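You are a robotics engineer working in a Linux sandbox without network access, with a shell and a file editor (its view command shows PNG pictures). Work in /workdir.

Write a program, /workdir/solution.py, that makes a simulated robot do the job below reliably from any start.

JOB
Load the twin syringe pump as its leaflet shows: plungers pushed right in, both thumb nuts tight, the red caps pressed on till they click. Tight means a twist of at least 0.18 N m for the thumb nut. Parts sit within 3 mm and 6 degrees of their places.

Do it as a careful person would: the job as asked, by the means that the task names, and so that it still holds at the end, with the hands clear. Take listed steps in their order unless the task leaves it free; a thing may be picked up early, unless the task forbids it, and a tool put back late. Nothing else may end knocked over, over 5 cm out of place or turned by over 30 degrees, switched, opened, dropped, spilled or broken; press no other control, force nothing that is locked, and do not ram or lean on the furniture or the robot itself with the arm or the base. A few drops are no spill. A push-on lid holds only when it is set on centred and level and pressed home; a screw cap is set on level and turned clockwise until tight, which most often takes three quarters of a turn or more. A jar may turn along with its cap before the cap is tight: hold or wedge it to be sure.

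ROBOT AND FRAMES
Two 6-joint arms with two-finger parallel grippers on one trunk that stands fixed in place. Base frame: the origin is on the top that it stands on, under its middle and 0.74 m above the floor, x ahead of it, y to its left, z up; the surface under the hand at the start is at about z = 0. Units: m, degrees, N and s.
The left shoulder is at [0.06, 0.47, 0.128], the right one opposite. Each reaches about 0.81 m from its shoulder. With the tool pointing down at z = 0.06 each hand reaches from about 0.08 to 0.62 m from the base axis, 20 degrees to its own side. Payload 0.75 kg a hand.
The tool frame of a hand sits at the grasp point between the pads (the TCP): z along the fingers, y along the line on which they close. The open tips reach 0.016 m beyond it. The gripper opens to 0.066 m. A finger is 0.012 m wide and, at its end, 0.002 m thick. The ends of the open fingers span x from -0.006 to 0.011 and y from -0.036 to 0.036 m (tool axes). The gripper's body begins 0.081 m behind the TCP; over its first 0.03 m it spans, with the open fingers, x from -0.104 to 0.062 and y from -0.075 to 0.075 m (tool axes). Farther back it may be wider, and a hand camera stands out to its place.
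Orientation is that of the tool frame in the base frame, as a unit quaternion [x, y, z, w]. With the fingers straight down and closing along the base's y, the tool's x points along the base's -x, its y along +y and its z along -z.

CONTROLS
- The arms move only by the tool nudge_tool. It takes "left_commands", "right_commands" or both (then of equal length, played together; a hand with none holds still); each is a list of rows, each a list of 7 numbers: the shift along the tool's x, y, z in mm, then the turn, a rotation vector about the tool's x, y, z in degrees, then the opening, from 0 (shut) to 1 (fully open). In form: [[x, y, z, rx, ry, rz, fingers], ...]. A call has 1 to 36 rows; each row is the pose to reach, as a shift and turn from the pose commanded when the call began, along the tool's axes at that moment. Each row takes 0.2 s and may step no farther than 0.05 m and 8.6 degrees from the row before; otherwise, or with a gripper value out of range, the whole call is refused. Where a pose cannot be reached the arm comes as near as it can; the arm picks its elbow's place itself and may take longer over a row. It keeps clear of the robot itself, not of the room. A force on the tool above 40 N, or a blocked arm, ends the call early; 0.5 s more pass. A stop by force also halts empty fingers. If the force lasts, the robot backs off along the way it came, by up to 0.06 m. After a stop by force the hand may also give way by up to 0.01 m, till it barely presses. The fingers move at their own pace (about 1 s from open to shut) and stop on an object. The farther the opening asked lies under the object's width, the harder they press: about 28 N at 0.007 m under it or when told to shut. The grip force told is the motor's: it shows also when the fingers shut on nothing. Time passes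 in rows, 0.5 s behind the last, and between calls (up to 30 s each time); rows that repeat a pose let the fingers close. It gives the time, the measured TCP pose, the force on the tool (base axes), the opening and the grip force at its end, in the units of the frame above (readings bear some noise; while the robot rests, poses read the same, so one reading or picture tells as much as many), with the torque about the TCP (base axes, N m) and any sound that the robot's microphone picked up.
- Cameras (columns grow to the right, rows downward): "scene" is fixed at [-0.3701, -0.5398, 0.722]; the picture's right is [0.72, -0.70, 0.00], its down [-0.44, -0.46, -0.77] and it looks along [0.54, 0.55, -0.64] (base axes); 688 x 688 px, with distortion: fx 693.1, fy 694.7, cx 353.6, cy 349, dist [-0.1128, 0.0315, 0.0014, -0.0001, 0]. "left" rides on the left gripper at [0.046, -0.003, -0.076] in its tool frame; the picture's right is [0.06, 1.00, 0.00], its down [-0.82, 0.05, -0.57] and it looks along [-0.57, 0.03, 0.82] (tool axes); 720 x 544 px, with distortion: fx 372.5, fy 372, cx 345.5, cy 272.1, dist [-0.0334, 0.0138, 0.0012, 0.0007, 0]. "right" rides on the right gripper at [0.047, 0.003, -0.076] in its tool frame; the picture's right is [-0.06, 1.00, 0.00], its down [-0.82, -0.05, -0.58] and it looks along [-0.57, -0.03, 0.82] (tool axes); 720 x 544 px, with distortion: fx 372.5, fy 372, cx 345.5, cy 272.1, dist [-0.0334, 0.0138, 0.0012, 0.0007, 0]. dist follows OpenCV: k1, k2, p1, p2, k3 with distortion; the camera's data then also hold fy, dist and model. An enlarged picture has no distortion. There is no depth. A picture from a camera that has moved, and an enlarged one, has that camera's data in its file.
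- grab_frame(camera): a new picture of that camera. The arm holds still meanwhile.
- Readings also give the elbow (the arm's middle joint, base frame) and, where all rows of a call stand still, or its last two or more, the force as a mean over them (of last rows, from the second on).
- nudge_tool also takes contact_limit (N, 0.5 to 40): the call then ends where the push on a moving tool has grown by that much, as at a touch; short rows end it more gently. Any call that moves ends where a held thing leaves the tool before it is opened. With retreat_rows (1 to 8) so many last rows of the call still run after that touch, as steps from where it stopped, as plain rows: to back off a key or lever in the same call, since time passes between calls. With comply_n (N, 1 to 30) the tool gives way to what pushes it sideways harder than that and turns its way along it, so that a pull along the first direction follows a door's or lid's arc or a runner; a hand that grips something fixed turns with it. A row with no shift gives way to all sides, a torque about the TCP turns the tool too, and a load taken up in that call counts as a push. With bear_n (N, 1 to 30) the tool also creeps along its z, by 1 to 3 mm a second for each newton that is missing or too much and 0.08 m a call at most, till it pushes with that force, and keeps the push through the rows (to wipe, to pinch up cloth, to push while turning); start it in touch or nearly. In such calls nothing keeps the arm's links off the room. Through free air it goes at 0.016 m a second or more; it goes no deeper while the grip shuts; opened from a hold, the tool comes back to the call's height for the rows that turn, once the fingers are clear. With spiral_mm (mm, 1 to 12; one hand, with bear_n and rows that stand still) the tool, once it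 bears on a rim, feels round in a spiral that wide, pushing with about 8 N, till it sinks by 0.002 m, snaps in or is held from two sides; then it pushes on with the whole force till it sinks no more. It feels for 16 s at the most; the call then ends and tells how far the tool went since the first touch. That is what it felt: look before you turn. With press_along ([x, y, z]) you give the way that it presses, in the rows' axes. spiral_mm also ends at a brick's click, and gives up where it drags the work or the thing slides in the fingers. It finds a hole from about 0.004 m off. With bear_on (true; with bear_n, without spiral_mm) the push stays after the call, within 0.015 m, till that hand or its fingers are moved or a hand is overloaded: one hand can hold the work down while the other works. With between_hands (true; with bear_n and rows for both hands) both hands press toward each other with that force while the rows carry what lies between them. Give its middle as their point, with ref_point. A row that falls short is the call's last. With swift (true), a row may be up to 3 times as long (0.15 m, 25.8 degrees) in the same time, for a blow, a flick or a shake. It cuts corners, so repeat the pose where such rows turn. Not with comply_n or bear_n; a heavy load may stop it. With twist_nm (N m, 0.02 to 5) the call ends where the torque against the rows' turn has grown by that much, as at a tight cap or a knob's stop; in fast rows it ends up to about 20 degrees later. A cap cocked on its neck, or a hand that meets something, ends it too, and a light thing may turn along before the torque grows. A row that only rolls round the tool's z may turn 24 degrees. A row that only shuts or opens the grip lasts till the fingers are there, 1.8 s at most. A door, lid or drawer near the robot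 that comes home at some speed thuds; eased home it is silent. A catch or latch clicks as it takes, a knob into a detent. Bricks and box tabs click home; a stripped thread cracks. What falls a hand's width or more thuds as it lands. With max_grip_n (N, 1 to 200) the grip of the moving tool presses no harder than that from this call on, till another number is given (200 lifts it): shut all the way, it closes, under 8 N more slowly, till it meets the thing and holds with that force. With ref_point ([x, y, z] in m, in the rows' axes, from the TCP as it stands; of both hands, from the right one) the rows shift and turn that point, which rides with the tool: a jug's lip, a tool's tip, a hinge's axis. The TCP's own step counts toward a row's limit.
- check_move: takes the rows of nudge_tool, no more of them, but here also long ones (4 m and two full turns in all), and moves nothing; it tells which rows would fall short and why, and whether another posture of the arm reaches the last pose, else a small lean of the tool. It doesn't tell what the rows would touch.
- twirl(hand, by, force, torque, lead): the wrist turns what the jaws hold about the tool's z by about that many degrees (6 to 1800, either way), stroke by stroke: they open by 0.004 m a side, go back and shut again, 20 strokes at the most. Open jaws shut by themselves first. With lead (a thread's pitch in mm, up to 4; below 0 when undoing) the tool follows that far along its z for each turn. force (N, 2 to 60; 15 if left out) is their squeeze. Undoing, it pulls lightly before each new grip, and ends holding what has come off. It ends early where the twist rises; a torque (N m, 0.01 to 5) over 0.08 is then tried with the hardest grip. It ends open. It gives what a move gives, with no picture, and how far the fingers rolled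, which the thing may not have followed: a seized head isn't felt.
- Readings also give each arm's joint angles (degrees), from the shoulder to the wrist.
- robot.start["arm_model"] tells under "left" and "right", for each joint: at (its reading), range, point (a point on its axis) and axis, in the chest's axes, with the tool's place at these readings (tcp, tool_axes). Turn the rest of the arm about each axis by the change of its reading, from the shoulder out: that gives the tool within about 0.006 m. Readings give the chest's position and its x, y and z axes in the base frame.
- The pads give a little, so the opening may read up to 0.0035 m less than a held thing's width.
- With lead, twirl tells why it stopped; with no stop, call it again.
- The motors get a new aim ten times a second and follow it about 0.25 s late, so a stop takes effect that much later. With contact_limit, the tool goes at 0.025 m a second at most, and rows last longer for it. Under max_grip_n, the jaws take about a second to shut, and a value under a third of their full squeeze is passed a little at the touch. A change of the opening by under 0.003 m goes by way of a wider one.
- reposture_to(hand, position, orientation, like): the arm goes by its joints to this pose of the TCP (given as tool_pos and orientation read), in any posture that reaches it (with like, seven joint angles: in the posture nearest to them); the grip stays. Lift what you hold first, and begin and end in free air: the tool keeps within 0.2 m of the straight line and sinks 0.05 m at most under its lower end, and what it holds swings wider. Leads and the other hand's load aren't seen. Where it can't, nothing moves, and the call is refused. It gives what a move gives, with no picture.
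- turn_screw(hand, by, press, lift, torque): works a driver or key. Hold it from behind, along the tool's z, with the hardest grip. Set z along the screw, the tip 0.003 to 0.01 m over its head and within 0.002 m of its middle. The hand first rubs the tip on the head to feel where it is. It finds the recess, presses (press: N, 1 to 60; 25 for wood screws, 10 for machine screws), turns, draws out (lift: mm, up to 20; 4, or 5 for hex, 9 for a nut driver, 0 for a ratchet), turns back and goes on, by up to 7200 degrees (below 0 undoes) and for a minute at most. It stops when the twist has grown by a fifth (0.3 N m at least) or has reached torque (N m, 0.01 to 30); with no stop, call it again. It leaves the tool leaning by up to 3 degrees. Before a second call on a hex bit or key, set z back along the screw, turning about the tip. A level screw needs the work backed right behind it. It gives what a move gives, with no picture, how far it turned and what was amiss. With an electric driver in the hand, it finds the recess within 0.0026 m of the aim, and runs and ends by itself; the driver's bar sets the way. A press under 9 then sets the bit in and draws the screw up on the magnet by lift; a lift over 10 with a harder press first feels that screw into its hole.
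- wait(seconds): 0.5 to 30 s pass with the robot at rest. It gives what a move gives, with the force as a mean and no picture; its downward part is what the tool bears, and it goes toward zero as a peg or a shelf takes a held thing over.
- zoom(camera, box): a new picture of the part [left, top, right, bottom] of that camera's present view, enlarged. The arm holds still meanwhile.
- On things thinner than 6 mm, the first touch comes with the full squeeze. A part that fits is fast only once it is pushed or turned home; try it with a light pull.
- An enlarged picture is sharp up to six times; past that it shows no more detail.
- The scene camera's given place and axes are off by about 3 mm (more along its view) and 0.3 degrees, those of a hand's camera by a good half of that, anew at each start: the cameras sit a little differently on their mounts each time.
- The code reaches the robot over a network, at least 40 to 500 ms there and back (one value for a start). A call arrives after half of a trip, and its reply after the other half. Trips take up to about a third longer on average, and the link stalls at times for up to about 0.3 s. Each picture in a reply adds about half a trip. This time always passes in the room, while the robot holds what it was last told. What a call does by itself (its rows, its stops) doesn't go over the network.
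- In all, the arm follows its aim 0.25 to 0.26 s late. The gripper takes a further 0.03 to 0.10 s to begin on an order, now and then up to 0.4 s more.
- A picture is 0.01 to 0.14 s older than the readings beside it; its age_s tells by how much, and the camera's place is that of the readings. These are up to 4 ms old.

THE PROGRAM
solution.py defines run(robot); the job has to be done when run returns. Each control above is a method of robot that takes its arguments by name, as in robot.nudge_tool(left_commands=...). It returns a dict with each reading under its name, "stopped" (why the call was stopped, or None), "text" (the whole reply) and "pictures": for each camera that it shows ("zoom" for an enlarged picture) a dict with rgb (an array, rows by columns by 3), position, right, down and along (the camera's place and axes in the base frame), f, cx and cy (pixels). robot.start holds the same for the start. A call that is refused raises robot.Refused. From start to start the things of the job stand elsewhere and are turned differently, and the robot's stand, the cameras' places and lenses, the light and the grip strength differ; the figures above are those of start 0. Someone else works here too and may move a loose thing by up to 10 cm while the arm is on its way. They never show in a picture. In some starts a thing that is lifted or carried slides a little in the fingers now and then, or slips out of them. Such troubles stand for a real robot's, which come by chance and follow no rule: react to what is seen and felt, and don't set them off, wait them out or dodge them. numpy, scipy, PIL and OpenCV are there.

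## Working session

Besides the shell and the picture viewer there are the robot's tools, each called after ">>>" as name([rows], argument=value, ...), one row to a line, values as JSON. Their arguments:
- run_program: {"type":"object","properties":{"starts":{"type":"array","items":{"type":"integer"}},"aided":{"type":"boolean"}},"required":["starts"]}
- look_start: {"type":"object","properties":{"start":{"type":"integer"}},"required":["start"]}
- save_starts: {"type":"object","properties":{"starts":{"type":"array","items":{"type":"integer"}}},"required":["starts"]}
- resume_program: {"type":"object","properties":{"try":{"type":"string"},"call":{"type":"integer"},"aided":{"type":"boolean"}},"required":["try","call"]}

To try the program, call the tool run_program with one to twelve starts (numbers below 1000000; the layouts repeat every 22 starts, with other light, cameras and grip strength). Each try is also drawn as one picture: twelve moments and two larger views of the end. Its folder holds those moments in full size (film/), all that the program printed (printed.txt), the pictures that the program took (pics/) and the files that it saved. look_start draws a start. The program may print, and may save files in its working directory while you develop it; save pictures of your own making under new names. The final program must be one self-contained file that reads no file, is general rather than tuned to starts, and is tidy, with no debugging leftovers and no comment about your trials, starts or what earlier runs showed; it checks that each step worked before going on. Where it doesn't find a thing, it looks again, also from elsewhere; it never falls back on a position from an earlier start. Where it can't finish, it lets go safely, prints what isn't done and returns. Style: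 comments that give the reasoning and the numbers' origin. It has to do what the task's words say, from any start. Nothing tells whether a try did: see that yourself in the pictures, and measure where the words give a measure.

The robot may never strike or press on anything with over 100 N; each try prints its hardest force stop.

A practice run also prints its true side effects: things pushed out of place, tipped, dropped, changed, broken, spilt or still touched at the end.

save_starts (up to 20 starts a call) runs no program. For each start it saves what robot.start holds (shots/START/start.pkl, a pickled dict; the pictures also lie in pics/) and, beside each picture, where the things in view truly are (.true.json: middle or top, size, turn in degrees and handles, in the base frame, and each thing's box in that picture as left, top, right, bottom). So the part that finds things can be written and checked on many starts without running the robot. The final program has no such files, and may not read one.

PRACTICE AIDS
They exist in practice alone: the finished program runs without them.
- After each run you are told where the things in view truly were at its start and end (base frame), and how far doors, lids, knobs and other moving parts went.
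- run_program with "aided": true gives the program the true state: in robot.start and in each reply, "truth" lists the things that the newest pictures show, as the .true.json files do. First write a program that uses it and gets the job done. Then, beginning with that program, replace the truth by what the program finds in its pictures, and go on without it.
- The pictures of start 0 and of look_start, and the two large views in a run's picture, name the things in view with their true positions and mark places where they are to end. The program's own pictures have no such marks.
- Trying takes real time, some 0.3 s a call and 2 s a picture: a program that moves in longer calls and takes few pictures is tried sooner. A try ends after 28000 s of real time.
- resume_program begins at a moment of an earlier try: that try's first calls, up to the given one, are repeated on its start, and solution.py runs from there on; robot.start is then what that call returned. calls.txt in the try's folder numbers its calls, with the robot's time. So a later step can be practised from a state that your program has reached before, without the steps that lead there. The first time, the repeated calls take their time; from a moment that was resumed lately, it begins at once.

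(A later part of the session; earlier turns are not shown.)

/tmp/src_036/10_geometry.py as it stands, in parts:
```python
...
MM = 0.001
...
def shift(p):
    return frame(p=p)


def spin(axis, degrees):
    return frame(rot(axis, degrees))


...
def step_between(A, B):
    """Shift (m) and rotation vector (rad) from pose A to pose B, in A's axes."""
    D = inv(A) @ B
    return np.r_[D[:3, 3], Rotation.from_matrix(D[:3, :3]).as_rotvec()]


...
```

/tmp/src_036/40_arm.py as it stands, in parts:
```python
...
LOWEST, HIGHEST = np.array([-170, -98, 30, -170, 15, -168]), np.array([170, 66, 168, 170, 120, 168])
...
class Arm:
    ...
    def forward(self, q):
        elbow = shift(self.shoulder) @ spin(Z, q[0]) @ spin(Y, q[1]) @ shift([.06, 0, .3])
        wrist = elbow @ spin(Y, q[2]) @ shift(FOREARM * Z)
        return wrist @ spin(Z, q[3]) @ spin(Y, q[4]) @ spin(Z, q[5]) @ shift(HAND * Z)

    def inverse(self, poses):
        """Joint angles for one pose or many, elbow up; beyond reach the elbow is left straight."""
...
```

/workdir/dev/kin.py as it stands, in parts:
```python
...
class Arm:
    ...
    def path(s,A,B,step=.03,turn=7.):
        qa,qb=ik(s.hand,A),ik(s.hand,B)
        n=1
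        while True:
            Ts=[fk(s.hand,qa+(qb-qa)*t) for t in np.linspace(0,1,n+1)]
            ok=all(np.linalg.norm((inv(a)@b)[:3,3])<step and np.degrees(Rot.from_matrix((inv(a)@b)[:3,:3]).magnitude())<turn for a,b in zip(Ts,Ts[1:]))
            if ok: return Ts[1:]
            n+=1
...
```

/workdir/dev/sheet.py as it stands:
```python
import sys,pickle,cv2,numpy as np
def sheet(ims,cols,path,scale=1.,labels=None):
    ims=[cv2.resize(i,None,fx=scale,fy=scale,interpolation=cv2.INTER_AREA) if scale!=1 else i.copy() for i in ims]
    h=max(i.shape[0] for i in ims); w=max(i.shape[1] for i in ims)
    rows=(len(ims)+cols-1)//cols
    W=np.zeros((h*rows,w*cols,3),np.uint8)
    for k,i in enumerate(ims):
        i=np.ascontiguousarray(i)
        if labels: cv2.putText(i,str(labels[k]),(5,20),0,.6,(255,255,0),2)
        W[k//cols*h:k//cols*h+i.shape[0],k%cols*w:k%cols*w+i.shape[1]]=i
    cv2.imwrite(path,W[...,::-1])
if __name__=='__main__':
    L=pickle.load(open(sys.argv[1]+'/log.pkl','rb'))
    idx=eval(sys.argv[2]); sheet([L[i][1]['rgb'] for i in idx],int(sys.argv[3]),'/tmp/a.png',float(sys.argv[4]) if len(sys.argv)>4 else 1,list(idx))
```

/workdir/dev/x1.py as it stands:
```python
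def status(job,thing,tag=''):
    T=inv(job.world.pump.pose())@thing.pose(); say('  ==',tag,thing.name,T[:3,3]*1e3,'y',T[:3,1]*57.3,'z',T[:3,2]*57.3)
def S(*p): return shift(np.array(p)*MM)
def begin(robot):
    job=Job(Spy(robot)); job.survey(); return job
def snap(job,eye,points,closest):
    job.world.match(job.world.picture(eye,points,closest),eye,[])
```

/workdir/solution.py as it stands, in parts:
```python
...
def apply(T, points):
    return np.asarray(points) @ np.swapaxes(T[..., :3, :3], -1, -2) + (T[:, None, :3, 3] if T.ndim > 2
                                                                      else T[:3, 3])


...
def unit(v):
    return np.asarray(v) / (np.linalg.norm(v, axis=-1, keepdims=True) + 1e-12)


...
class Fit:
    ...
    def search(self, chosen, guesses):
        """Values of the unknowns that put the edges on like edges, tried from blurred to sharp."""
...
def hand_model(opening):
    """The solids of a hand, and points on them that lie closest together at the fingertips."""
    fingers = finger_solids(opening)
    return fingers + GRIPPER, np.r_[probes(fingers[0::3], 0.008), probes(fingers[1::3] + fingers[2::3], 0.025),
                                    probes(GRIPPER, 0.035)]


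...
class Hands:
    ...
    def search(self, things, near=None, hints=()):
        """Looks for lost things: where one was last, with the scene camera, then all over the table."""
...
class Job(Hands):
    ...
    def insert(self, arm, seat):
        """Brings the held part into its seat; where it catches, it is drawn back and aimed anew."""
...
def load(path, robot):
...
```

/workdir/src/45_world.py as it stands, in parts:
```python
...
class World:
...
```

```bash
cd /workdir; sed -n 178,252p runs/037_start2/log.txt | cut -c1-190; cat dev/m.py; ls runs/037_start2/v | head -100 | tr '\n' ' '
```

```text
[126]    push left 1.2 borne 2.2 [-0.1 -0.9  0. ] [-0.2 -0.3  0.1] F [-0.1  0.5 11.3]
[127]    push left 1.3 borne 4.0 [-0.1 -1.3  0. ] [-0.1 -0.4  0.1] F [-0.8  1.9 14.2]
[128]    push left 1.5 borne 5.7 [-0.1 -1.2  0. ] [-0.3 -0.6  0.2] F [-1.1  1.  14.7]
[129]    push left 1.5 borne 7.6 [ 0.  -1.2  0. ] [-0.4 -0.8  0.1] F [ 0.1 -0.7 16.5]
[130]    push left -0.7 borne 7.5 [-0.  -1.3  0. ] [-0.4 -0.9  0.1] F [-1.6  0.4 16. ]
[132] look left pump 0.89/220 board 0.86/86 barre 0.81/159 cam [-0.5  0.1 -0.2  0.  -0.  -0. ] 0.5s
[132]   == pushed left -0.7 short -0.1 aside 0.7
[135] look left pump 0.88/261 board 0.82/143 barre 0.82/134 cam [ 0.4 -0.2 -0.1  0.   0.1 -0. ] 0.4s
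[135]   == released barrel 0.26507988127529025 0.4425025154807773 []
[135] CHECKPOINT seat 2 clamp bar
[135] plan clamp bar cost 4.5 right grip 16 gape 17 [310.   0.   0.   0.   0.   1.]
[139] look right board 0.58/75 clamp 0.01/116 | board 0.58/76 cam [-0.   1.4  0.8 -0.4  0.2 -0.3] 1.7s
[139] TROUBLE the picture does not show the clamp bar as expected
[139] CHECKPOINT seat 2 clamp bar
[142] look scene pump 0.77/189 board 0.90/282 cam [ 0.1 -0.2 -0.2 -0.  -0.   0. ] 0.2s
[143] TRUTH before [([18.0, -382.0, 5.0], -137.0, 0)]
[146] look right pump 0.94/5 board 0.90/216 | board 0.91/219 cam [-0.5 -0.1 -1.4  0.3 -0.1  0.1] 0.3s
[146]    guess clamp bar colour 0.45 support 0.39/71 [ -23.2 -345.4    4.1] -37
[146]    guess clamp bar colour 0.43 support 0.43/65 [ -16.9 -341.6    4.1] -57
[146]    guess clamp bar colour 0.41 support 0.42/68 [ -26.2 -353.1    4.1] -18
[146]    guess clamp bar colour 0.39 support 0.30/62 [ -16.9 -351.1    8. ] -33
[146]    guess clamp bar colour 0.38 support 0.06/80 [  15.6 -351.9    4.1] -167
[146]    guess clamp bar colour 0.38 support 0.42/66 [ -22.2 -336.5    4.1] 128
[146]    guess clamp bar colour 0.45 support 0.01/67 [  10.8 -291.1    4.9] 132
[146]    guess clamp bar colour 0.45 support 0.00/0 [181.1 130.5  96.4] -0
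[148] look scene pump 0.82/256 board 0.89/400 cam [ 0.   0.2 -0.   0.  -0.  -0. ] 0.3s
[148]    guess clamp bar colour 0.47 support 0.42/44 [ -20.1 -344.8    4.1] -40
[148]    guess clamp bar colour 0.46 support 0.41/44 [ -26.5 -351.6    4.1] -20
[148]    guess clamp bar colour 0.43 support 0.44/45 [ -11.9 -350.1    4.1] -57
[148]    guess clamp bar colour 0.42 support 0.25/36 [ -17.5 -350.4    8. ] -34
[148]    guess clamp bar colour 0.41 support 0.38/45 [ -12.2 -342.9    8. ] -66
[148]    guess clamp bar colour 0.41 support 0.17/33 [  15.5 -353.2    4.1] -169
[148]    guess clamp bar colour 0.47 support 0.02/44 [  10.8 -291.1    4.9] 132
[148]    guess clamp bar colour 0.47 support 0.56/35 [181.1 130.5  96.4] -0
[151] look left pump 0.87/319 board 0.81/233 cam [-0.5  0.4  0.1 -0.1  0.  -0.1] 0.3s
[151] look left clamp 0.31/53 cam [0. 0. 0. 0. 0. 0.] 0.4s
[154] look left pump 0.84/365 board 0.83/234 cam [ 0.  -0.1 -0.2  0.   0.   0. ] 0.4s
[156] look scene pump 0.82/259 board 0.89/398 cam [ 0.   0.1 -0.   0.  -0.   0. ] 0.3s
[156]    guess clamp bar colour 0.47 support 0.42/44 [ -21.1 -345.2    4.1] -39
[156]    guess clamp bar colour 0.46 support 0.42/44 [ -26.9 -351.3    4.1] -20
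[156]    guess clamp bar colour 0.43 support 0.42/44 [ -12.1 -350.1    4.1] -56
[156]    guess clamp bar colour 0.42 support 0.25/36 [ -18.4 -350.6    8. ] -34
[156]    guess clamp bar colour 0.41 support 0.34/45 [ -12.2 -342.9    8. ] -66
[156]    guess clamp bar colour 0.41 support 0.13/38 [  15.7 -353.1    4.1] -170
[157] look scene pump 0.81/261 board 0.87/343 cam [-0.1 -0.  -0.1 -0.   0.  -0. ] 0.2s
[157]    guess clamp bar colour 0.40 support 0.07/27 [487.9 623.    4.1] 105
[157]    guess clamp bar colour 0.38 support 0.14/31 [489.4 620.4   4.1] 53
[157]    guess clamp bar colour 0.38 support 0.07/11 [565.6 621.8   4.1] 93
[157]    guess clamp bar colour 0.38 support 0.05/26 [546.6 618.8   4.1] 63
[157]    guess clamp bar colour 0.37 support 0.17/31 [475.8 623.2   4.1] 84
[157]    guess clamp bar colour 0.37 support 0.03/30 [528.6 620.    4.1] 54
[160] look right board 0.93/131 cam [ 0.9 -1.2  0.5  0.3 -0.5 -0.1] 0.1s
[163] look right pump 0.92/20 board 0.89/247 cam [ 0.1 -0.4 -1.5 -0.1  0.1  0.1] 0.3s
[163]    guess clamp bar colour 0.45 support 0.42/69 [ -23.1 -345.1    4.1] -37
[163]    guess clamp bar colour 0.41 support 0.42/68 [ -16.3 -340.6    4.1] -58
[163]    guess clamp bar colour 0.39 support 0.31/71 [ -18.3 -351.6    8. ] -33
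[163]    guess clamp bar colour 0.37 support 0.09/65 [  16.6 -354.     4.1] -171
[163]    guess clamp bar colour 0.36 support 0.43/69 [ -20.7 -336.7    4.1] 126
[163]    guess clamp bar colour 0.36 support 0.33/70 [ -10.8 -342.6    8. ] -66
[166] look right pump 0.92/82 board 0.91/271 cam [-0.4 -0.6  0.   0.1 -0.2 -0.1] 0.3s
[169] look right pump 0.81/165 board 0.90/300 cam [-1.   0.3 -0.4 -0.2  0.1  0.1] 0.3s
[172] look right pump 0.92/219 board 0.82/130 cam [-0.9 -0.6  0.9  0.1  0.  -0. ] 0.5s
[175] look right pump 0.81/239 board 0.88/231 cam [-0.7 -0.1 -1.3 -0.2 -0.   0. ] 0.2s
[179] look left pump 0.90/243 board 0.83/150 cam [ 0.  -0.7 -0.9  0.1  0.1  0. ] 0.3s
[182] look left pump 0.76/220 board 0.84/182 cam [-0.   2.   0.1 -0.  -0.1 -0.1] 0.3s
[185] look left pump 0.89/142 board 0.00/0 | pump 0.89/141 cam [ 0.7  0.1 -1.   0.3  0.2  0. ] 0.2s
[185]    guess clamp bar colour 0.38 support 0.02/53 [360.9 622.5   4.1] 57
[185]    guess clamp bar colour 0.38 support 0.04/43 [385.1 622.5   4.1] 62
[185]    guess clamp bar colour 0.36 support 0.24/24 [444.  622.4   4.1] 65
[185]    guess clamp bar colour 0.36 support 0.05/50 [407.9 623.3   4.1] 104
[185]    guess clamp bar colour 0.35 support 0.04/46 [373.9 621.2   4.1] 78
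[185]    guess clamp bar colour 0.35 support 0.04/41 [397.6 621.5   4.1] 84
[188] look left pump 0.78/165 board 0.73/41 cam [-0.8 -0.3 -0.  -0.1 -0.2 -0.2] 0.3s
[188] TROUBLE not found: clamp bar
[188] CHECKPOINT seat 2 clamp bar
# m.py cols scale RUN:id RUN:id[r] ...
import sys,glob,cv2,pickle
sys.path.insert(0,'/workdir/dev')
from sheet import sheet
ims=[];ids=[]
for a in sys.argv[3:]:
    r,i=a.split(':'); d=sorted(glob.glob('/workdir/runs/'+r+'*'))[-1]; raw=i.endswith('r'); i=int(i.rstrip('r'))
    import os
    raw=raw or not os.path.exists(f'{d}/v/{i:04d}.jpg')
    ims.append((cv2.imdecode(pickle.load(open(f'{d}/v/{i:04d}.pkl','rb'))['jpg'],1) if raw else cv2.imread(f'{d}/v/{i:04d}.jpg'))[...,::-1]); ids.append(i)
sheet(ims,int(sys.argv[1]),'/tmp/a.png',float(sys.argv[2]),ids)
0008.pkl 0009.jpg 0009.pkl 0012.jpg 0012.pkl 0015.jpg 0015.pkl 0018.jpg 0018.pkl 0019.jpg 0019.pkl 0022.jpg 0022.pkl 0025.jpg 0025.pkl 0026.jpg 0026.pkl 0031.jpg 0031.pkl 0036.jpg 0036.pkl 0044.jpg 0044.pkl 0054.jpg 0054.pkl 0058.jpg 0058.pkl 0061.jpg 0061.pkl 0066.jpg 0066.pkl 0068.jpg 0068.pkl 0070.jpg 0070.pkl 0073.jpg 0073.pkl 0076.jpg 0076.pkl 0078.jpg 0078.pkl 0083.jpg 0083.pkl 0094.jpg 0094.pkl 0097.jpg 0097.pkl 0100.jpg 0100.pkl 0106.jpg 0106.pkl 0108.jpg 0108.pkl 0111.jpg 0111.pkl 0114.jpg 0114.pkl 0115.jpg 0115.pkl 0121.jpg 0121.pkl 0132.jpg 0132.pkl 0135.jpg 0135.pkl 0139.jpg 0139.pkl 0142.jpg 0142.pkl 0146.jpg 0146.pkl 0148.jpg 0148.pkl 0151.jpg 0151.pkl 0154.jpg 0154.pkl 0156.jpg 0156.pkl 0157.jpg 0157.pkl 0160.jpg 0160.pkl 0163.jpg 0163.pkl 0166.jpg 0166.pkl 0169.jpg 0169.pkl 0172.jpg 0172.pkl 0175.jpg 0175.pkl 0179.jpg 0179.pkl 0182.jpg 0182.pkl 0185.jpg 0185.pkl 0188.jpg 
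```

```bash
cd /workdir; python dev/m.py 2 0.9 037_start2:139 037_start2:146r 037_start2:148r 037_start2:163r
```

```text
(no output)
```

View /tmp/a.png

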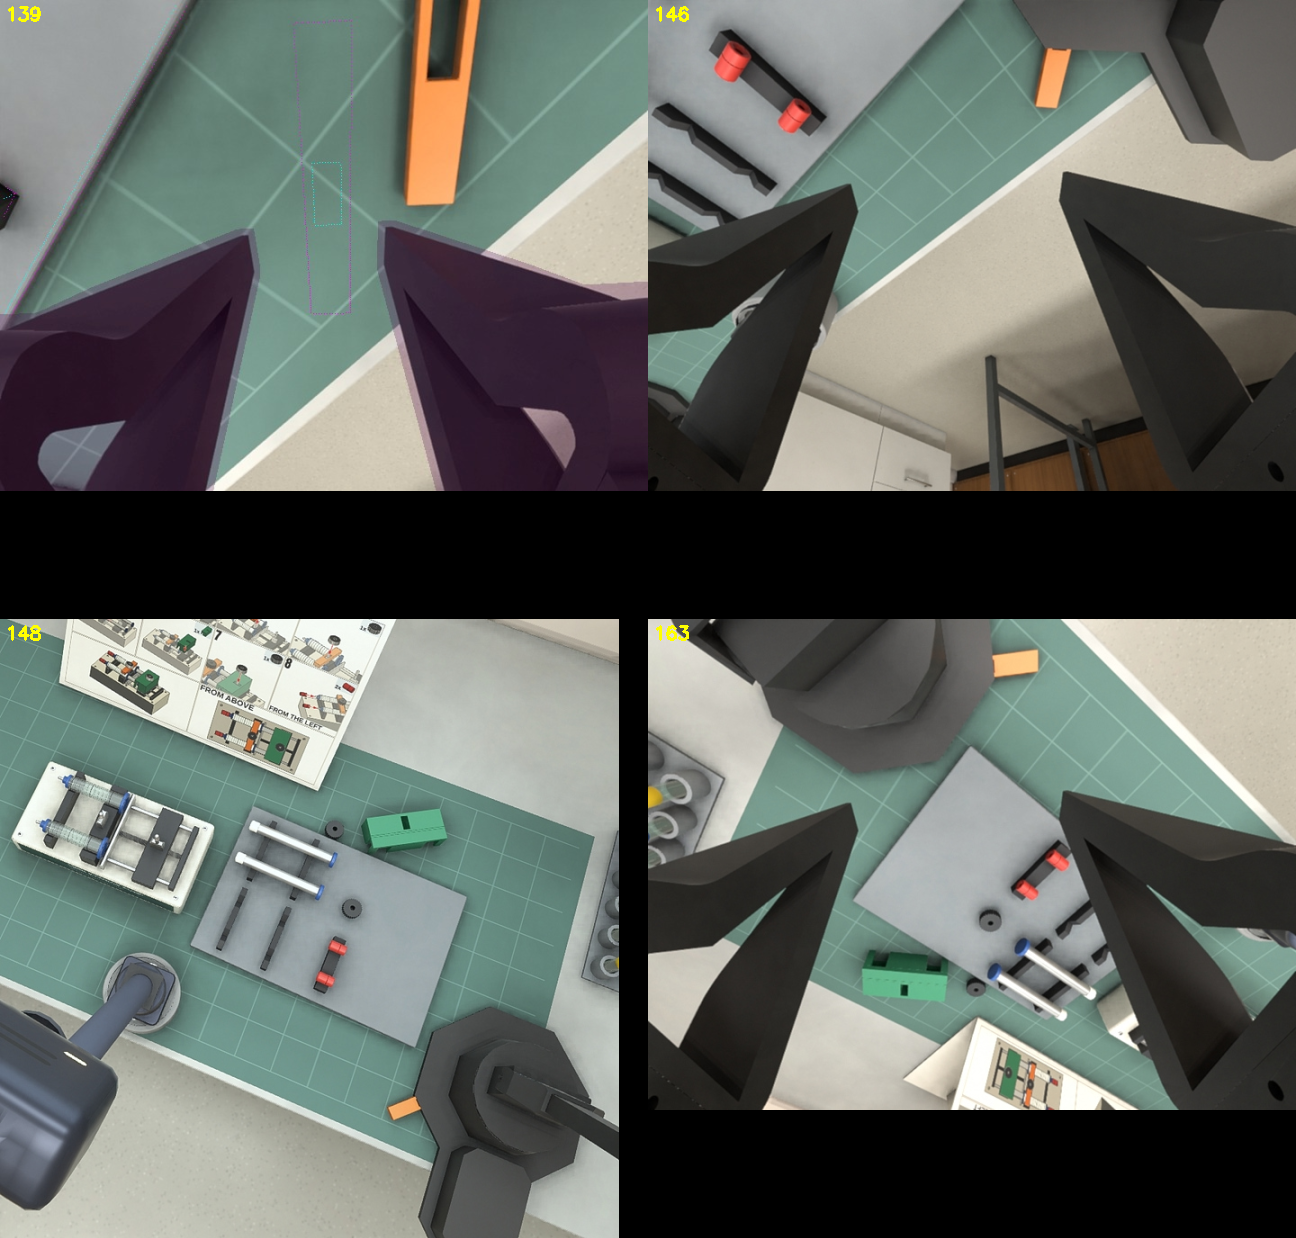

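```bash
cd /workdir; cat build.sh; cat > dev/x6.py <<'E'
def run(robot):
    w=World(robot); rng=np.random.default_rng(1); out=[]
    for n in range(700):
        arm=w.right if n%5 else w.left; sg=1 if arm is w.right else -1
        phi=sg*rng.uniform(-20,135); z=rng.choice([rng.uniform(.01,.08),rng.uniform(.01,.35)]); lr=rng.uniform(-60,40); lt=rng.choice([0,rng.uniform(-45,45)]); roll=rng.uniform(-150,150)
        poses=np.array([shift(arm.shoulder*[1,1,0])@spin(Z,phi)@shift([r,0,z])@spin(X,lt)@spin(Y,180-lr)@spin(Z,roll) for r in np.linspace(.36,.04,34)])
        q=arm.inverse(poses)
        if not np.all((q[0]>LOWEST)&(q[0]<HIGHEST)): continue
        mid=arm.forward((q[0]+arm.angles)/2)
        steps=[step_between(arm.read,p) for p in [mid,*poses]]
        rows=[[*map(float,np.r_[s[:3]/MM,np.degrees(s[3:]),1])] for s in steps]
        try: t=robot.check_move(**{arm.name+'_commands':rows})['text']
        except robot.Refused as e: t='REFUSED '+str(e)
        out.append(dict(arm=arm.name,par=(phi,z,lr,lt,roll),poses=poses,q=q,text=t))
        if n<12: print(out[-1]['par'],t)
    pickle.dump(out,open('probe.pkl','wb'))
E
./build.sh dev/x1.py dev/x6.py
```

```text
#!/bin/bash
# ./build.sh            -> final solution.py ;  ./build.sh x.py -> dev build with tail + experiment
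cd /workdir
python - "$@" <<'PY'
import sys,glob
parts=[open(f).read().strip('\n') for f in sorted(glob.glob('src/[0-9]*.py'))]
if len(sys.argv)>1: parts+=[open('dev/tail.py').read()]+[open(f).read() for f in sys.argv[1:]]
s='\n\n\n'.join(parts)+'\n'; compile(s,'solution.py','exec'); open('solution.py','w').write(s)
PY
```

>>> run_program(starts=[8], aided=true)

```text
start 8: the program ran to its end; ended at 214 s after 563 calls; force stops 0; side effects: none; picture: runs/038_start8/film.png
truly, at the start (base frame, m): syringe pump middle [0.18, 0.12, 0.056], turned -90.0 degrees; syringe barrel middle [0.08, -0.114, 0.029], turned -94.0 degrees; plunger middle [0.185, -0.117, 0.029], turned -93.0 degrees; syringe barrel middle [0.13, -0.114, 0.029], turned -93.0 degrees; plunger middle [0.235, -0.116, 0.029], turned -75.0 degrees; clamp bar middle [0.097, -0.34, 0.015], turned 96.0 degrees; pusher yoke middle [0.24, -0.417, 0.022], turned 179.0 degrees; tip cap middle [0.08, -0.225, 0.029], turned 0.0 degrees; thumb nut middle [0.167, -0.217, 0.017], turned -65.0 degrees; tip cap middle [0.125, -0.225, 0.029], turned 0.0 degrees; thumb nut middle [0.28, -0.325, 0.009], turned 28.0 degrees; green collection tube middle [0.399, -0.552, 0.043], turned -90.0 degrees; red collection tube middle [0.355, -0.552, 0.043], turned -90.0 degrees; vacuum gauge middle [0.449, -0.552, 0.03], turned -90.0 degrees; extraction cartridge middle [0.399, -0.6, 0.043], turned -90.0 degrees; blue collection tube middle [0.311, -0.552, 0.043], turned -90.0 degrees
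truly, at the end (base frame, m): syringe pump middle [0.18, 0.12, 0.056], turned -90.0 degrees; syringe barrel middle [0.08, -0.114, 0.029], turned -94.0 degrees; plunger middle [0.185, -0.117, 0.029], turned -93.0 degrees; syringe barrel middle [0.13, -0.114, 0.029], turned -93.0 degrees; plunger middle [0.235, -0.116, 0.029], turned -75.0 degrees; clamp bar middle [0.097, -0.34, 0.015], turned 96.0 degrees; pusher yoke middle [0.24, -0.417, 0.022], turned 179.0 degrees; tip cap middle [0.08, -0.225, 0.029], turned 0.0 degrees; thumb nut middle [0.167, -0.217, 0.017], turned -65.0 degrees; tip cap middle [0.125, -0.225, 0.029], turned 0.0 degrees; thumb nut middle [0.28, -0.325, 0.009], turned 28.0 degrees; green collection tube middle [0.399, -0.552, 0.043], turned -90.0 degrees; red collection tube middle [0.355, -0.552, 0.043], turned -90.0 degrees; vacuum gauge middle [0.449, -0.552, 0.03], turned -90.0 degrees; extraction cartridge middle [0.399, -0.6, 0.043], turned -90.0 degrees; blue collection tube middle [0.311, -0.552, 0.043], turned -90.0 degrees
4077353363, np.float64(3.7104169992690785), -66.93263878638875) right hand would fall short: row 34, 35 (row 34: joint 5 at its end (1 is at the shoulder); short by 0.005 m and 0.0 degrees; another posture of the arm reaches the last pose)
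(4.901061360144663, np.float64(0.07789477892512928), 2.3489755537500443, np.float64(0.0), 33.90099031591214) right hand would fall short: row 25, 26, 27, 28, 29, 30, 31, 32, 33, 34, 35 (row 25: the arm would meet the robot's body; short by 0.005 m and 0.0 degrees; no clear posture reaches the last pose from here)
(71.90585780616402, np.float64(0.29555971715067897), -8.9111115533467, np.float64(22.772718693196012), -105.62338926451304) right hand would fall short: row 32, 33, 34, 35 (row 32: joint 5 at its end (1 is at the shoulder); short by 0.007 m and 0.0 degrees; another posture of the arm reaches the last pose)
(107.04214146348794, np.float64(0.27761296012863235), 20.236416113453004, np.float64(0.0), -125.53421479094618) right hand would fall short: row 2, 3, 4, 5, 6, 7, 8, 9, 10, 11, 12, 13, 14, 15, 16, 17, 18, 19, 20, 21, 22, 23, 24, 25, 26, 27, 28, 29, 30, 31, 32, 33, 34, 35 (row 2: joint 6 at its end (1 is at the shoulder); short by 0.057 m and 44.0 degrees; another posture of the arm reaches the last pose)
(112.56018101449587, np.float64(0.0702898447324368), -32.59516113862817, np.float64(0.0), 43.71626867248435) right hand would fall short: row 2, 3, 4, 5, 6, 7, 8, 9, 10, 11, 12, 13, 25, 26, 27, 28, 29, 30, 31, 32, 33, 34, 35 (row 2: the arm would meet the robot's body; short by 0.071 m and 8.0 degrees; no clear posture reaches the last pose from here)
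(91.58595444384743, np.float64(0.0684898451550192), 3.933138006658787, np.float64(0.0), 139.10126185349128) right hand would fall short: row 23, 24, 25, 26, 27, 28, 29, 30, 31, 32, 33, 34, 35 (row 23: the arm would meet the robot's body; short by 0.004 m and 0.0 degrees; no clear posture reaches the last pose from here)
(-3.331348715282509, np.float64(0.314203393146699), -1.0497937915951923, np.float64(0.0), 52.03796614588168) every row is in reach
(122.45873604324248, np.float64(0.06787777306897048), -35.44477327568224, np.float64(24.166529900662894), -86.49757721774685) right hand would fall short: row 2, 3, 4, 5, 6, 7, 8, 9, 10, 11, 12, 13, 14, 15, 16, 17, 18, 19, 20, 21, 22, 23, 24, 25, 26, 27, 28, 29, 30, 31, 32, 33, 34, 35 (row 2: joint 6 at its end (1 is at the shoulder); short by 0.115 m and 79.0 degrees; no clear posture reaches the last pose from here)
```

```bash
cd /workdir; cat > /tmp/p.py <<'E'
import sys,pickle,re,numpy as np
sys.path.insert(0,'/workdir'); 
from solution import *
np.set_printoptions(precision=2,suppress=True,linewidth=200)
D=pickle.load(open('/workdir/runs/038_start8/probe.pkl','rb'))
rows=[]
for d in D:
    m=re.search(r'fall short: row ([\d, ]+) \(row (\d+): ([^;]*); short by ([\d.]+)',d['text'])
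    if not m: continue
    k=int(m.group(2))-2
    if k<=0: 
        if 'body' in m.group(3): print('first',d['arm'],np.array(d['par']),d['q'][0],m.group(4))
        continue
    P=d['poses'][k]; sh=np.array([.06,.47 if d['arm']=='left' else -.47,0])
    rows.append((m.group(3),d['arm'],np.array(d['par']),d['q'][k],P,sh,float(m.group(4))))
import collections; print(collections.Counter(r[0] for r in rows))
B=[r for r in rows if 'body' in r[0]]
B.sort(key=lambda r:r[3][2])
for r in B[::4]:
    P=r[4]; w=P[:3,3]-.2*P[:3,2]-r[5]; t=P[:3,3]-r[5]
    print(r[1][0],r[2],'q',r[3].round(0),'tcp r,z %.3f %.3f'%(np.hypot(*t[:2]),t[2]),'wrist %.3f %.3f'%(np.hypot(*w[:2]),w[2]))
for k in set(r[0] for r in rows):
    if 'joint' in k: 
        j=int(k.split()[1])-1; print(k,np.sort([r[3][j] for r in rows if r[0]==k]).round(0)[::5])
E
python /tmp/p.py
```

```text
first right [112.56   0.07 -32.6    0.    43.72] [112.56  28.29  86.33  -0.    97.98  43.72] 0.071
first right [108.85   0.01 -22.49   0.    57.4 ] [108.85  26.83  97.56   0.    78.09  57.4 ] 0.042
first right [ 99.16   0.05 -19.84 -18.43 104.1 ] [107.07  23.47  97.41 -14.48  82.27 120.17] 0.024
first right [112.67   0.03 -44.27  23.15 -56.24] [106.24  41.96  78.88  12.14 106.57 -73.85] 0.157
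first left [-100.26    0.03  -23.8   -18.99   66.  ] [-92.56  28.01  95.25 -14.03  83.86  82.62] 0.062
first right [114.61   0.12 -28.14  21.46 -39.2 ] [106.53  23.55  85.23  15.04 102.77 -53.54] 0.119
first right [104.56   0.1  -20.32 -26.04 -22.6 ] [115.41  20.65  92.75 -19.83  92.83  -3.33] 0.1
first right [113.26   0.02 -36.   -15.11  23.8 ] [118.31  35.72  85.87  -9.16  96.06  35.92] 0.115
first right [117.24   0.08 -29.47  11.53 -45.54] [112.89  25.94  87.84   7.89  96.72 -54.14] 0.151
first right [ 90.89   0.04 -36.65  -8.71 -67.45] [ 93.79  33.53  84.71  -5.29  98.94 -60.72] 0.06
first right [112.3    0.05 -42.07   0.    80.58] [112.3   36.17  80.31  -0.   105.59  80.58] 0.093
first right [ 96.22   0.06 -49.82   0.   -43.12] [ 96.22  40.29  74.19   0.   115.34 -43.12] 0.071
first right [119.47   0.12 -26.79   8.75 -40.63] [116.02  21.42  86.43   6.31  99.53 -46.64] 0.146
first right [133.5    0.05 -30.1    3.55 -20.25] [132.16  28.13  89.39   2.4   92.68 -23.07] 0.225
first right [131.93   0.03 -43.08  42.77  22.66] [120.63  44.33  77.87  22.24 111.3   -8.61] 0.211
first right [104.34   0.01 -46.8   -7.14 -60.52] [106.26  43.54  77.91  -3.6  105.64 -54.96] 0.142
first right [ 94.19   0.06 -41.97 -41.64 -20.78] [105.5   41.07  78.39 -22.47 112.47   8.68] 0.066
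first right [105.69   0.04 -20.09   0.    30.69] [105.69  23.18  98.44   0.    78.47  30.69] 0.045
first left [ -93.09    0.03  -47.08    1.81 -130.14] [ -93.58   42.13   77.52    0.92  107.45 -131.52] 0.022
first right [ 86.42   0.04 -55.4    0.   -25.19] [ 86.42  45.88  71.04   0.   118.47 -25.19] 0.014
first left [-82.01   0.04 -46.41   0.    72.26] [-82.01  40.04  77.53   0.   108.84  72.26] 0.008
first right [104.33   0.33  -4.26 -37.47  -9.39] [122.26   8.08  69.05 -37.81 115.3   -2.86] 0.027
first right [103.06   0.02 -44.64   6.63 124.62] [101.18  41.62  79.55   3.49 103.73 119.44] 0.062
first left [-92.1    0.09 -21.91  30.25 -67.92] [-104.23   23.09   91.98   22.31   94.58  -90.2 ] 0.014
first right [106.93   0.07 -35.64   0.    30.15] [106.93  30.13  83.88   0.   101.63  30.15] 0.056
first left [-129.44    0.07  -31.58  -36.66  -52.39] [-117.1    32.51   85.88  -23.24  102.76  -25.91] 0.141
first left [-95.77   0.06 -39.45  33.55   0.22] [-105.71   37.46   80.73   19.09  108.22  -23.88] 0.065
first right [ 97.15   0.04 -52.     0.   -51.69] [ 97.15  44.04  73.54   0.   114.42 -51.69] 0.091
first right [105.84   0.22 -14.17   0.   -22.55] [105.84   9.55  80.25   0.   104.36 -22.55] 0.052
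first right [ 83.38   0.03 -48.88 -17.7  -65.82] [ 87.86  43.33  75.53  -8.69 111.65 -52.64] 0.028
first right [123.02   0.02 -39.98 -34.45 -69.38] [133.08  41.86  81.26 -18.95 104.36 -43.04] 0.246
first right [116.92   0.02 -17.94   0.    20.43] [116.92  23.4  101.04  -0.    73.5   20.43] 0.118
first right [ 88.12   0.01 -54.74 -26.93 -26.97] [ 93.83  50.48  70.83 -11.55 116.67  -6.59] 0.025
first left [-121.51    0.01  -50.1     0.    -24.68] [-121.51   45.37   75.39    0.    109.34  -24.68] 0.171
first right [118.58   0.08 -39.92   0.   -23.76] [118.58  32.29  80.12   0.   107.51 -23.76] 0.168
first left [-96.94   0.03 -21.21 -27.78  69.19] [-85.57  27.59  96.35 -20.87  84.53  93.19] 0.015
first right [100.     0.07 -24.11  -8.77  96.83] [103.6   22.66  92.46  -6.5   89.66 103.78] 0.028
first right [ 96.27   0.1  -35.87 -11.33 -36.28] [100.09  28.41  81.12  -7.21 107.18 -28.63] 0.059
first right [125.89   0.01 -30.21 -43.52 -62.63] [140.37  39.48  87.8  -27.    97.27 -28.16] 0.261
first right [ 95.2    0.05 -28.74 -12.66  -5.18] [100.01  27.7   90.17  -8.7   92.18   4.9 ] 0.033
first right [ 91.02   0.05 -51.32  37.6  -65.85] [ 82.61  46.12  72.27  17.6  119.53 -92.63] 0.015
first left [-116.1     0.01  -36.34    1.75    9.11] [-116.69   36.09   86.3     1.06   93.97    7.67] 0.163
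first right [ 93.4    0.02 -16.91   0.    96.19] [ 93.4   22.6  101.81   0.    72.5   96.19] 0.009
first right [120.26   0.16 -13.17  44.85   0.05] [101.55  17.1   92.49  35.93 100.33 -27.22] 0.087
first right [118.36   0.07 -30.48  33.64 139.85] [106.67  30.66  86.61  21.85 101.47 115.52] 0.056
first right [106.94   0.04 -45.96  35.47  20.66] [ 97.84  44.1   76.46  17.91 112.23  -5.35] 0.083
first right [103.43   0.06 -28.44   0.    62.02] [103.43  26.68  90.47  -0.    91.29  62.02] 0.021
Counter({"the arm would meet the robot's body": 359, "the arm can't take that pose from this posture": 15, 'joint 5 at its end (1 is at the shoulder)': 14, 'joint 6 at its end (1 is at the shoulder)': 6, 'joint 1 at its end (1 is at the shoulder)': 6})
r [ 39.28   0.02 -59.23   0.   -75.41] q [ 39.  21. 130.   0.  88. -75.] tcp r,z 0.137 0.022 wrist 0.309 0.124
l [-126.79    0.06  -54.78    0.   -108.65] q [-127.   12.  131.    0.   92. -109.] tcp r,z 0.137 0.055 wrist 0.300 0.171
r [ 76.58   0.02 -54.83  29.48  93.82] q [ 66.  20. 133.   7.  87.  63.] tcp r,z 0.127 0.023 wrist 0.296 0.123
r [  1.91   0.01 -54.82   0.   131.22] q [  2.  19. 134.   0.  82. 131.] tcp r,z 0.127 0.012 wrist 0.291 0.127
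r [  0.55   0.03 -52.59   0.   129.76] q [  1.  13. 135.   0.  85. 130.] tcp r,z 0.127 0.033 wrist 0.286 0.155
r [ 27.     0.04 -39.65   0.    75.11] q [ 27.   4. 136.   0.  80.  75.] tcp r,z 0.147 0.042 wrist 0.274 0.196
r [ 67.84   0.06 -38.88   0.    42.11] q [ 68.  -2. 137.   0.  84.  42.] tcp r,z 0.137 0.064 wrist 0.262 0.220
l [ -59.98    0.08  -46.49    0.49 -139.35] q [ -60.   -1.  137.    0.   91. -140.] tcp r,z 0.118 0.076 wrist 0.263 0.214
l [ 14.66   0.03 -41.71   0.   122.3 ] q [ 15.   7. 138.  -0.  77. 122.] tcp r,z 0.137 0.026 wrist 0.270 0.175
r [ 34.5    0.03 -35.2    0.    78.74] q [ 34.   1. 138.   0.  76.  79.] tcp r,z 0.147 0.034 wrist 0.262 0.198
r [ 49.99   0.02 -48.52   0.   -19.66] q [ 50.  10. 139.   0.  80. -20.] tcp r,z 0.118 0.025 wrist 0.267 0.157
l [ -7.5    0.04 -36.19   0.    50.65] q [ -8.  -1. 139.  -0.  78.  51.] tcp r,z 0.137 0.044 wrist 0.255 0.206
l [  1.77   0.03 -36.37 -10.16 -76.02] q [  8.   3. 140.  -5.  75. -64.] tcp r,z 0.137 0.027 wrist 0.257 0.185
r [ 65.24   0.02 -44.71   0.   145.94] q [ 65.   8. 140.   0.  76. 146.] tcp r,z 0.118 0.018 wrist 0.258 0.160
r [ -7.61   0.03 -33.28 -19.51  97.34] q [  5.   2. 141.  -9.  75. 121.] tcp r,z 0.137 0.029 wrist 0.253 0.187
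r [ -6.7    0.17 -24.23   0.   -90.99] q [ -7. -44. 141.   0. 108. -91.] tcp r,z 0.050 0.169 wrist 0.132 0.351
l [-33.56   0.08 -28.03  11.14  24.17] q [-42. -14. 141.   6.  83.  10.] tcp r,z 0.127 0.081 wrist 0.224 0.254
r [ 54.94   0.07 -26.19  39.26 -35.8 ] q [ 27.  -3. 141.  17.  85. -82.] tcp r,z 0.127 0.066 wrist 0.244 0.205
l [-61.81   0.09 -46.73   0.23 -82.9 ] q [-62.  -8. 142.   0.  93. -83.] tcp r,z 0.088 0.089 wrist 0.234 0.226
r [127.97   0.04 -22.93   0.   110.6 ] q [128.  -7. 142.   0.  68. 111.] tcp r,z 0.156 0.038 wrist 0.234 0.222
r [15.04  0.17 -2.14  0.   71.71] q [ 15. -65. 143.   0. 104.  72.] tcp r,z 0.040 0.174 wrist 0.047 0.374
l [-123.9     0.07  -17.63   17.87   56.76] q [-140.  -16.  143.   12.   75.   33.] tcp r,z 0.147 0.070 wrist 0.215 0.251
r [ 89.43   0.16 -36.85   3.82  25.17] q [ 86. -35. 143.   1. 109.  20.] tcp r,z 0.040 0.155 wrist 0.160 0.315
l [-128.22    0.12  -37.66    0.     32.88] q [-128.  -25.  144.    0.   99.   33.] tcp r,z 0.069 0.122 wrist 0.191 0.280
r [-13.09   0.04 -22.83   0.    56.97] q [-13.  -9. 144.  -0.  68.  57.] tcp r,z 0.147 0.039 wrist 0.224 0.223
r [ 84.72   0.16  -5.68   0.   -68.59] q [ 85. -60. 144.   0. 101. -69.] tcp r,z 0.050 0.162 wrist 0.070 0.361
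r [ 65.54   0.11 -29.48  -3.35 -72.89] q [ 69. -26. 144.  -1.  91. -69.] tcp r,z 0.088 0.107 wrist 0.187 0.281
l [-26.76   0.12 -39.98   0.   115.27] q [-27. -25. 145.  -0. 101. 115.] tcp r,z 0.059 0.124 wrist 0.188 0.278
r [-17.54   0.12 -40.04   0.   -47.32] q [-18. -24. 145.   0.  99. -47.] tcp r,z 0.059 0.119 wrist 0.188 0.273
r [ -3.34   0.13 -23.66 -18.84  13.  ] q [ 18. -34. 145.  -7.  98.  39.] tcp r,z 0.069 0.128 wrist 0.161 0.301
r [ 76.78   0.1  -26.17   0.    42.41] q [ 77. -28. 146.   0.  89.  42.] tcp r,z 0.088 0.103 wrist 0.177 0.283
r [ 79.45   0.14 -31.1    0.   -18.65] q [ 79. -39. 146.  -0. 104. -19.] tcp r,z 0.040 0.140 wrist 0.143 0.311
l [ -38.41    0.03  -24.87  -19.42 -147.06] q [ -22.   -6.  146.  -11.   70. -120.] tcp r,z 0.127 0.030 wrist 0.220 0.201
r [  -3.83    0.01  -20.76    0.   -124.74] q [  -4.   -6.  147.    0.   60. -125.] tcp r,z 0.147 0.014 wrist 0.218 0.201
l [-118.51    0.05   -7.05   34.14  -73.41] q [-150.   -9.  147.   26.   70. -122.] tcp r,z 0.156 0.047 wrist 0.212 0.211
r [ -3.95   0.02 -19.12   0.    46.07] q [ -4.  -9. 147.  -0.  61.  46.] tcp r,z 0.147 0.020 wrist 0.212 0.209
r [-12.53   0.02 -29.55   0.   141.82] q [-13.  -5. 148.   0.  67. 142.] tcp r,z 0.118 0.019 wrist 0.216 0.193
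r [109.81   0.14   2.03 -22.5  -30.21] q [157. -50. 148. -17.  97.  16.] tcp r,z 0.079 0.141 wrist 0.105 0.326
l [-56.62   0.14  -1.48   0.    80.48] q [-57. -59. 148.   0.  92.  80.] tcp r,z 0.069 0.137 wrist 0.074 0.337
l [  8.05   0.04  -9.39   0.   -61.5 ] q [  8. -20. 149.  -0.  60. -61.] tcp r,z 0.156 0.044 wrist 0.189 0.242
r [124.79   0.14   4.16   5.39  53.8 ] q [102. -66. 149.   7.  95.  32.] tcp r,z 0.059 0.144 wrist 0.049 0.342
r [96.14  0.06 -0.45 44.49 42.59] q [ 53.  -9. 149.  31.  76. -19.] tcp r,z 0.147 0.061 wrist 0.204 0.204
r [128.15   0.04 -12.13   0.   -22.92] q [128. -18. 150.  -0.  60. -23.] tcp r,z 0.147 0.037 wrist 0.189 0.232
l [-39.13   0.04 -14.47  23.82  24.74] q [-63. -14. 150.  16.  68. -11.] tcp r,z 0.127 0.041 wrist 0.194 0.218
l [  8.46   0.01  -8.22 -33.43   7.5 ] q [ 40.  -3. 150. -26.  62.  60.] tcp r,z 0.147 0.015 wrist 0.206 0.180
l [-100.17    0.06  -13.05    0.    -41.07] q [-100.  -25.  150.    0.   67.  -41.] tcp r,z 0.127 0.055 wrist 0.172 0.250
r [ 12.31   0.03 -14.21   6.59 -33.54] q [  5. -16. 151.   5.  61. -44.] tcp r,z 0.137 0.031 wrist 0.187 0.223
r [120.14   0.06   2.98  39.3  139.29] q [ 77. -16. 151.  31.  74.  81.] tcp r,z 0.147 0.065 wrist 0.186 0.219
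r [ 54.93   0.08  -4.06   0.   144.82] q [ 55. -36. 152.  -0.  69. 145.] tcp r,z 0.127 0.078 wrist 0.141 0.277
r [-11.44   0.14  17.8    0.    60.08] q [-11. -78. 152.  -0.  88.  60.] tcp r,z 0.069 0.141 wrist 0.008 0.331
r [84.72  0.05 -0.54  0.   79.36] q [ 85. -29. 152.  -0.  57.  79.] tcp r,z 0.156 0.055 wrist 0.158 0.255
r [ 35.4    0.04   3.22   0.   116.67] q [ 35. -25. 153.   0.  50. 117.] tcp r,z 0.176 0.043 wrist 0.165 0.243
r [36.45  0.03  0.78 43.5  31.01] q [ -9.  -4. 153.  32.  68. -36.] tcp r,z 0.137 0.030 wrist 0.192 0.175
r [54.35  0.02 -2.19  0.   79.23] q [ 54. -19. 153.   0.  48.  79.] tcp r,z 0.166 0.022 wrist 0.174 0.221
r [ 8.44  0.03 -3.97  0.   46.17] q [  8. -21. 153.  -0.  51.  46.] tcp r,z 0.156 0.027 wrist 0.170 0.226
r [ 20.92   0.02  -0.86   0.   -69.4 ] q [ 21. -20. 154.   0.  47. -69.] tcp r,z 0.166 0.023 wrist 0.169 0.223
r [  19.34    0.06   -4.2     0.   -147.35] q [  19.  -34.  154.   -0.   63. -147.] tcp r,z 0.127 0.058 wrist 0.142 0.257
l [-57.48   0.03  10.8   42.66  -0.41] q [-103.   -6.  155.   42.   64.  -72.] tcp r,z 0.166 0.031 wrist 0.185 0.175
l [   2.86    0.05    2.46    7.37 -128.51] q [  -7.  -29.  155.   10.   54. -144.] tcp r,z 0.156 0.047 wrist 0.150 0.245
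r [  30.98    0.05    8.5     0.   -112.46] q [  31.  -31.  155.    0.   48. -112.] tcp r,z 0.176 0.051 wrist 0.146 0.249
r [ -4.91   0.03  -0.22   0.   -98.95] q [ -5. -25. 155.  -0.  50. -99.] tcp r,z 0.156 0.032 wrist 0.157 0.232
r [ 37.73   0.16  35.19 -41.2   41.05] q [116. -46. 155. -43. 101. 110.] tcp r,z 0.137 0.157 wrist 0.110 0.280
r [121.15   0.02  -1.78   0.    26.03] q [121. -20. 156.   0.  46.  26.] tcp r,z 0.156 0.015 wrist 0.163 0.215
l [-36.27   0.07  17.78  38.66 112.04] q [-85. -22. 156.  41.  70.  47.] tcp r,z 0.166 0.072 wrist 0.159 0.220
r [40.38  0.04  3.32  0.   35.28] q [ 40. -29. 156.   0.  50.  35.] tcp r,z 0.156 0.039 wrist 0.145 0.239
r [108.11   0.08   7.56  19.76  22.47] q [ 75. -40. 157.  22.  70. -19.] tcp r,z 0.127 0.075 wrist 0.121 0.262
r [84.34  0.06 12.63 23.27 61.71] q [ 52. -29. 157.  32.  58.  14.] tcp r,z 0.166 0.056 wrist 0.145 0.235
l [ 10.8    0.06  12.28   0.   120.56] q [ 11. -39. 157.  -0.  49. 121.] tcp r,z 0.166 0.062 wrist 0.124 0.257
l [-32.15   0.07  23.49 -43.8  -67.87] q [ 21. -18. 157. -48.  71.   4.] tcp r,z 0.176 0.072 wrist 0.159 0.204
r [-14.5    0.04  -0.43  16.71 -17.94] q [-39. -29. 158.  17.  60. -52.] tcp r,z 0.127 0.040 wrist 0.141 0.231
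l [-40.37   0.03  15.26 -11.06 112.51] q [-26. -25. 158. -24.  37. 144.] tcp r,z 0.195 0.031 wrist 0.147 0.221
r [ 49.89   0.06  26.31 -41.32  78.58] q [ 98. -15. 158. -54.  63. 154.] tcp r,z 0.195 0.059 wrist 0.159 0.194
l [-132.28    0.03   18.02    2.09   11.6 ] q [-135.  -26.  159.    6.   30.    5.] tcp r,z 0.205 0.032 wrist 0.143 0.222
r [  39.92    0.04   31.16  -42.02 -110.49] q [ 83.  -5. 159. -69.  56. -23.] tcp r,z 0.224 0.036 wrist 0.166 0.163
r [ -8.81   0.03  22.42 -29.51  78.95] q [ 26. -14. 159. -54.  47. 151.] tcp r,z 0.205 0.028 wrist 0.158 0.189
r [25.18  0.12 29.09  0.   67.27] q [ 25. -76. 159.   0.  68.  67.] tcp r,z 0.118 0.119 wrist 0.020 0.294
l [ -43.66    0.06   25.35  -31.49 -119.07] q [ -0. -26. 160. -48.  58. -52.] tcp r,z 0.185 0.062 wrist 0.137 0.216
r [-18.28   0.05  11.11   0.   -25.37] q [-18. -41. 161.   0.  50. -25.] tcp r,z 0.147 0.050 wrist 0.108 0.246
r [  35.88    0.06   22.55    0.   -116.78] q [  36.  -41.  161.    0.   37. -117.] tcp r,z 0.185 0.059 wrist 0.109 0.244
r [   6.67    0.04   13.78  -14.76 -149.97] q [  31.  -35.  161.  -25.   50. -112.] tcp r,z 0.156 0.045 wrist 0.119 0.233
r [  20.47    0.02   12.85    0.   -133.78] q [  20.  -28.  161.    0.   34. -134.] tcp r,z 0.176 0.020 wrist 0.131 0.215
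r [ -6.15   0.05   9.61   0.   -12.33] q [ -6. -42. 162.   0.  51. -12.] tcp r,z 0.137 0.046 wrist 0.104 0.243
r [ 21.42   0.05  26.42   0.   113.  ] q [ 21. -35. 162.  -0.  26. 113.] tcp r,z 0.205 0.047 wrist 0.116 0.226
r [38.97  0.06 26.73  0.   93.08] q [ 39. -44. 163.  -0.  34.  93.] tcp r,z 0.185 0.061 wrist 0.095 0.239
r [24.61  0.1  36.42 23.65 62.82] q [-35. -53. 164.  45.  74.  -4.] tcp r,z 0.156 0.100 wrist 0.075 0.247
r [28.31  0.03 24.08  5.02 19.35] q [ 20. -31. 165.  20.  24.  -4.] tcp r,z 0.195 0.027 wrist 0.115 0.209
r [133.48   0.05  26.85  19.17  23.33] q [ 99. -37. 165.  43.  47. -35.] tcp r,z 0.176 0.050 wrist 0.104 0.219
l [-106.61    0.09   35.91  -24.32   20.33] q [-40. -52. 167. -44.  76.  94.] tcp r,z 0.147 0.088 wrist 0.073 0.236
r [ 63.68   0.03  26.52 -12.71   6.52] q [ 86. -31. 167. -44.  31.  61.] tcp r,z 0.185 0.026 wrist 0.104 0.200
r [-2.27  0.05 26.57  0.   12.7 ] q [ -2. -53. 168.  -0.  38.  13.] tcp r,z 0.156 0.050 wrist 0.067 0.228
joint 5 at its end (1 is at the shoulder) [125. 127. 129.]
joint 1 at its end (1 is at the shoulder) [-179.  180.]
joint 6 at its end (1 is at the shoulder) [-178.  178.]
```

```bash
cd /workdir; cat >> /tmp/p.py <<'E'
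print('-----')
import solution as s
from scipy.optimize import least_squares
# all samples: ok rows and first failing row
OK=[];BAD=[]
for d in D:
    m=re.search(r'fall short: row ([\d, ]+) \(row (\d+): ([^;]*); short by ([\d.]+)',d['text'])
    sh=np.array([.06,.47 if d['arm']=='left' else -.47,0])
    if m and 'body' in m.group(3) and int(m.group(2))>2:
        k=int(m.group(2))-2; P=d['poses'][k].copy(); P[:3,3]-=sh
        rad=unit(P[:3,3]*[1,1,0]); P[:3,3]+=rad*float(m.group(4))   # back to the boundary
        BAD.append((P,d['q'][k],d['par']))
P=np.array([b[0] for b in BAD]); Q=np.array([b[1] for b in BAD])
pickle.dump(BAD,open('/tmp/bad.pkl','wb'))
def cyl(p,r,h):
    a=np.hypot(p[...,0],p[...,1])-r; b=p[...,2]-h
    return np.where((a>0)&(b>0),np.hypot(a,b),np.maximum(a,b))
def clear(x,pts,P):
    p=apply(P,pts); return np.minimum(cyl(p,x[0],x[1]),cyl(p,x[2],x[3]))
_,pts=hand_model(.066)
for x in ([.105,.02,.06,.16],[.105,.04,.07,.16]):
    c=clear(x,pts,P).min(1); print(x,np.percentile(c,[0,5,25,50,75,95,100])*1e3)
r=least_squares(lambda x:clear(x,pts,P).min(1),[.105,.02,.06,.16],loss='soft_l1',f_scale=.003); print(r.x*1e3,np.percentile(r.fun,[0,5,25,50,75,95,100])*1e3)
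ax=np.outer(np.linspace(.016,-.2,14),Z)
def f(x): return (clear(x[:4],ax,P)-np.interp(-ax[:,2],[-.016,.03,.08,.2],x[4:])).min(1)
r=least_squares(f,[.105,.02,.06,.16,.02,.04,.05,.04],loss='soft_l1',f_scale=.003); print(r.x*1e3,np.percentile(r.fun,[0,5,25,50,75,95,100])*1e3)
E
python /tmp/p.py | sed -n '/-----/,$p'
```

```text
-----
[0.105, 0.02, 0.06, 0.16] [-30.13 -18.78   3.96  17.44  27.78  42.1   51.34]
[0.105, 0.04, 0.07, 0.16] [-37.75 -25.81  -1.05   8.35  16.43  28.59  35.27]
[111.07  77.9   59.27 137.25] [-21.8  -13.31  -5.46  -0.13   4.35  13.98  35.25]
[ 244.67  188.82  165.47  273.8  -116.72  -88.34  -70.53  -65.06] [-28.57 -15.74  -6.47  -0.04   6.02  13.62  35.13]
```

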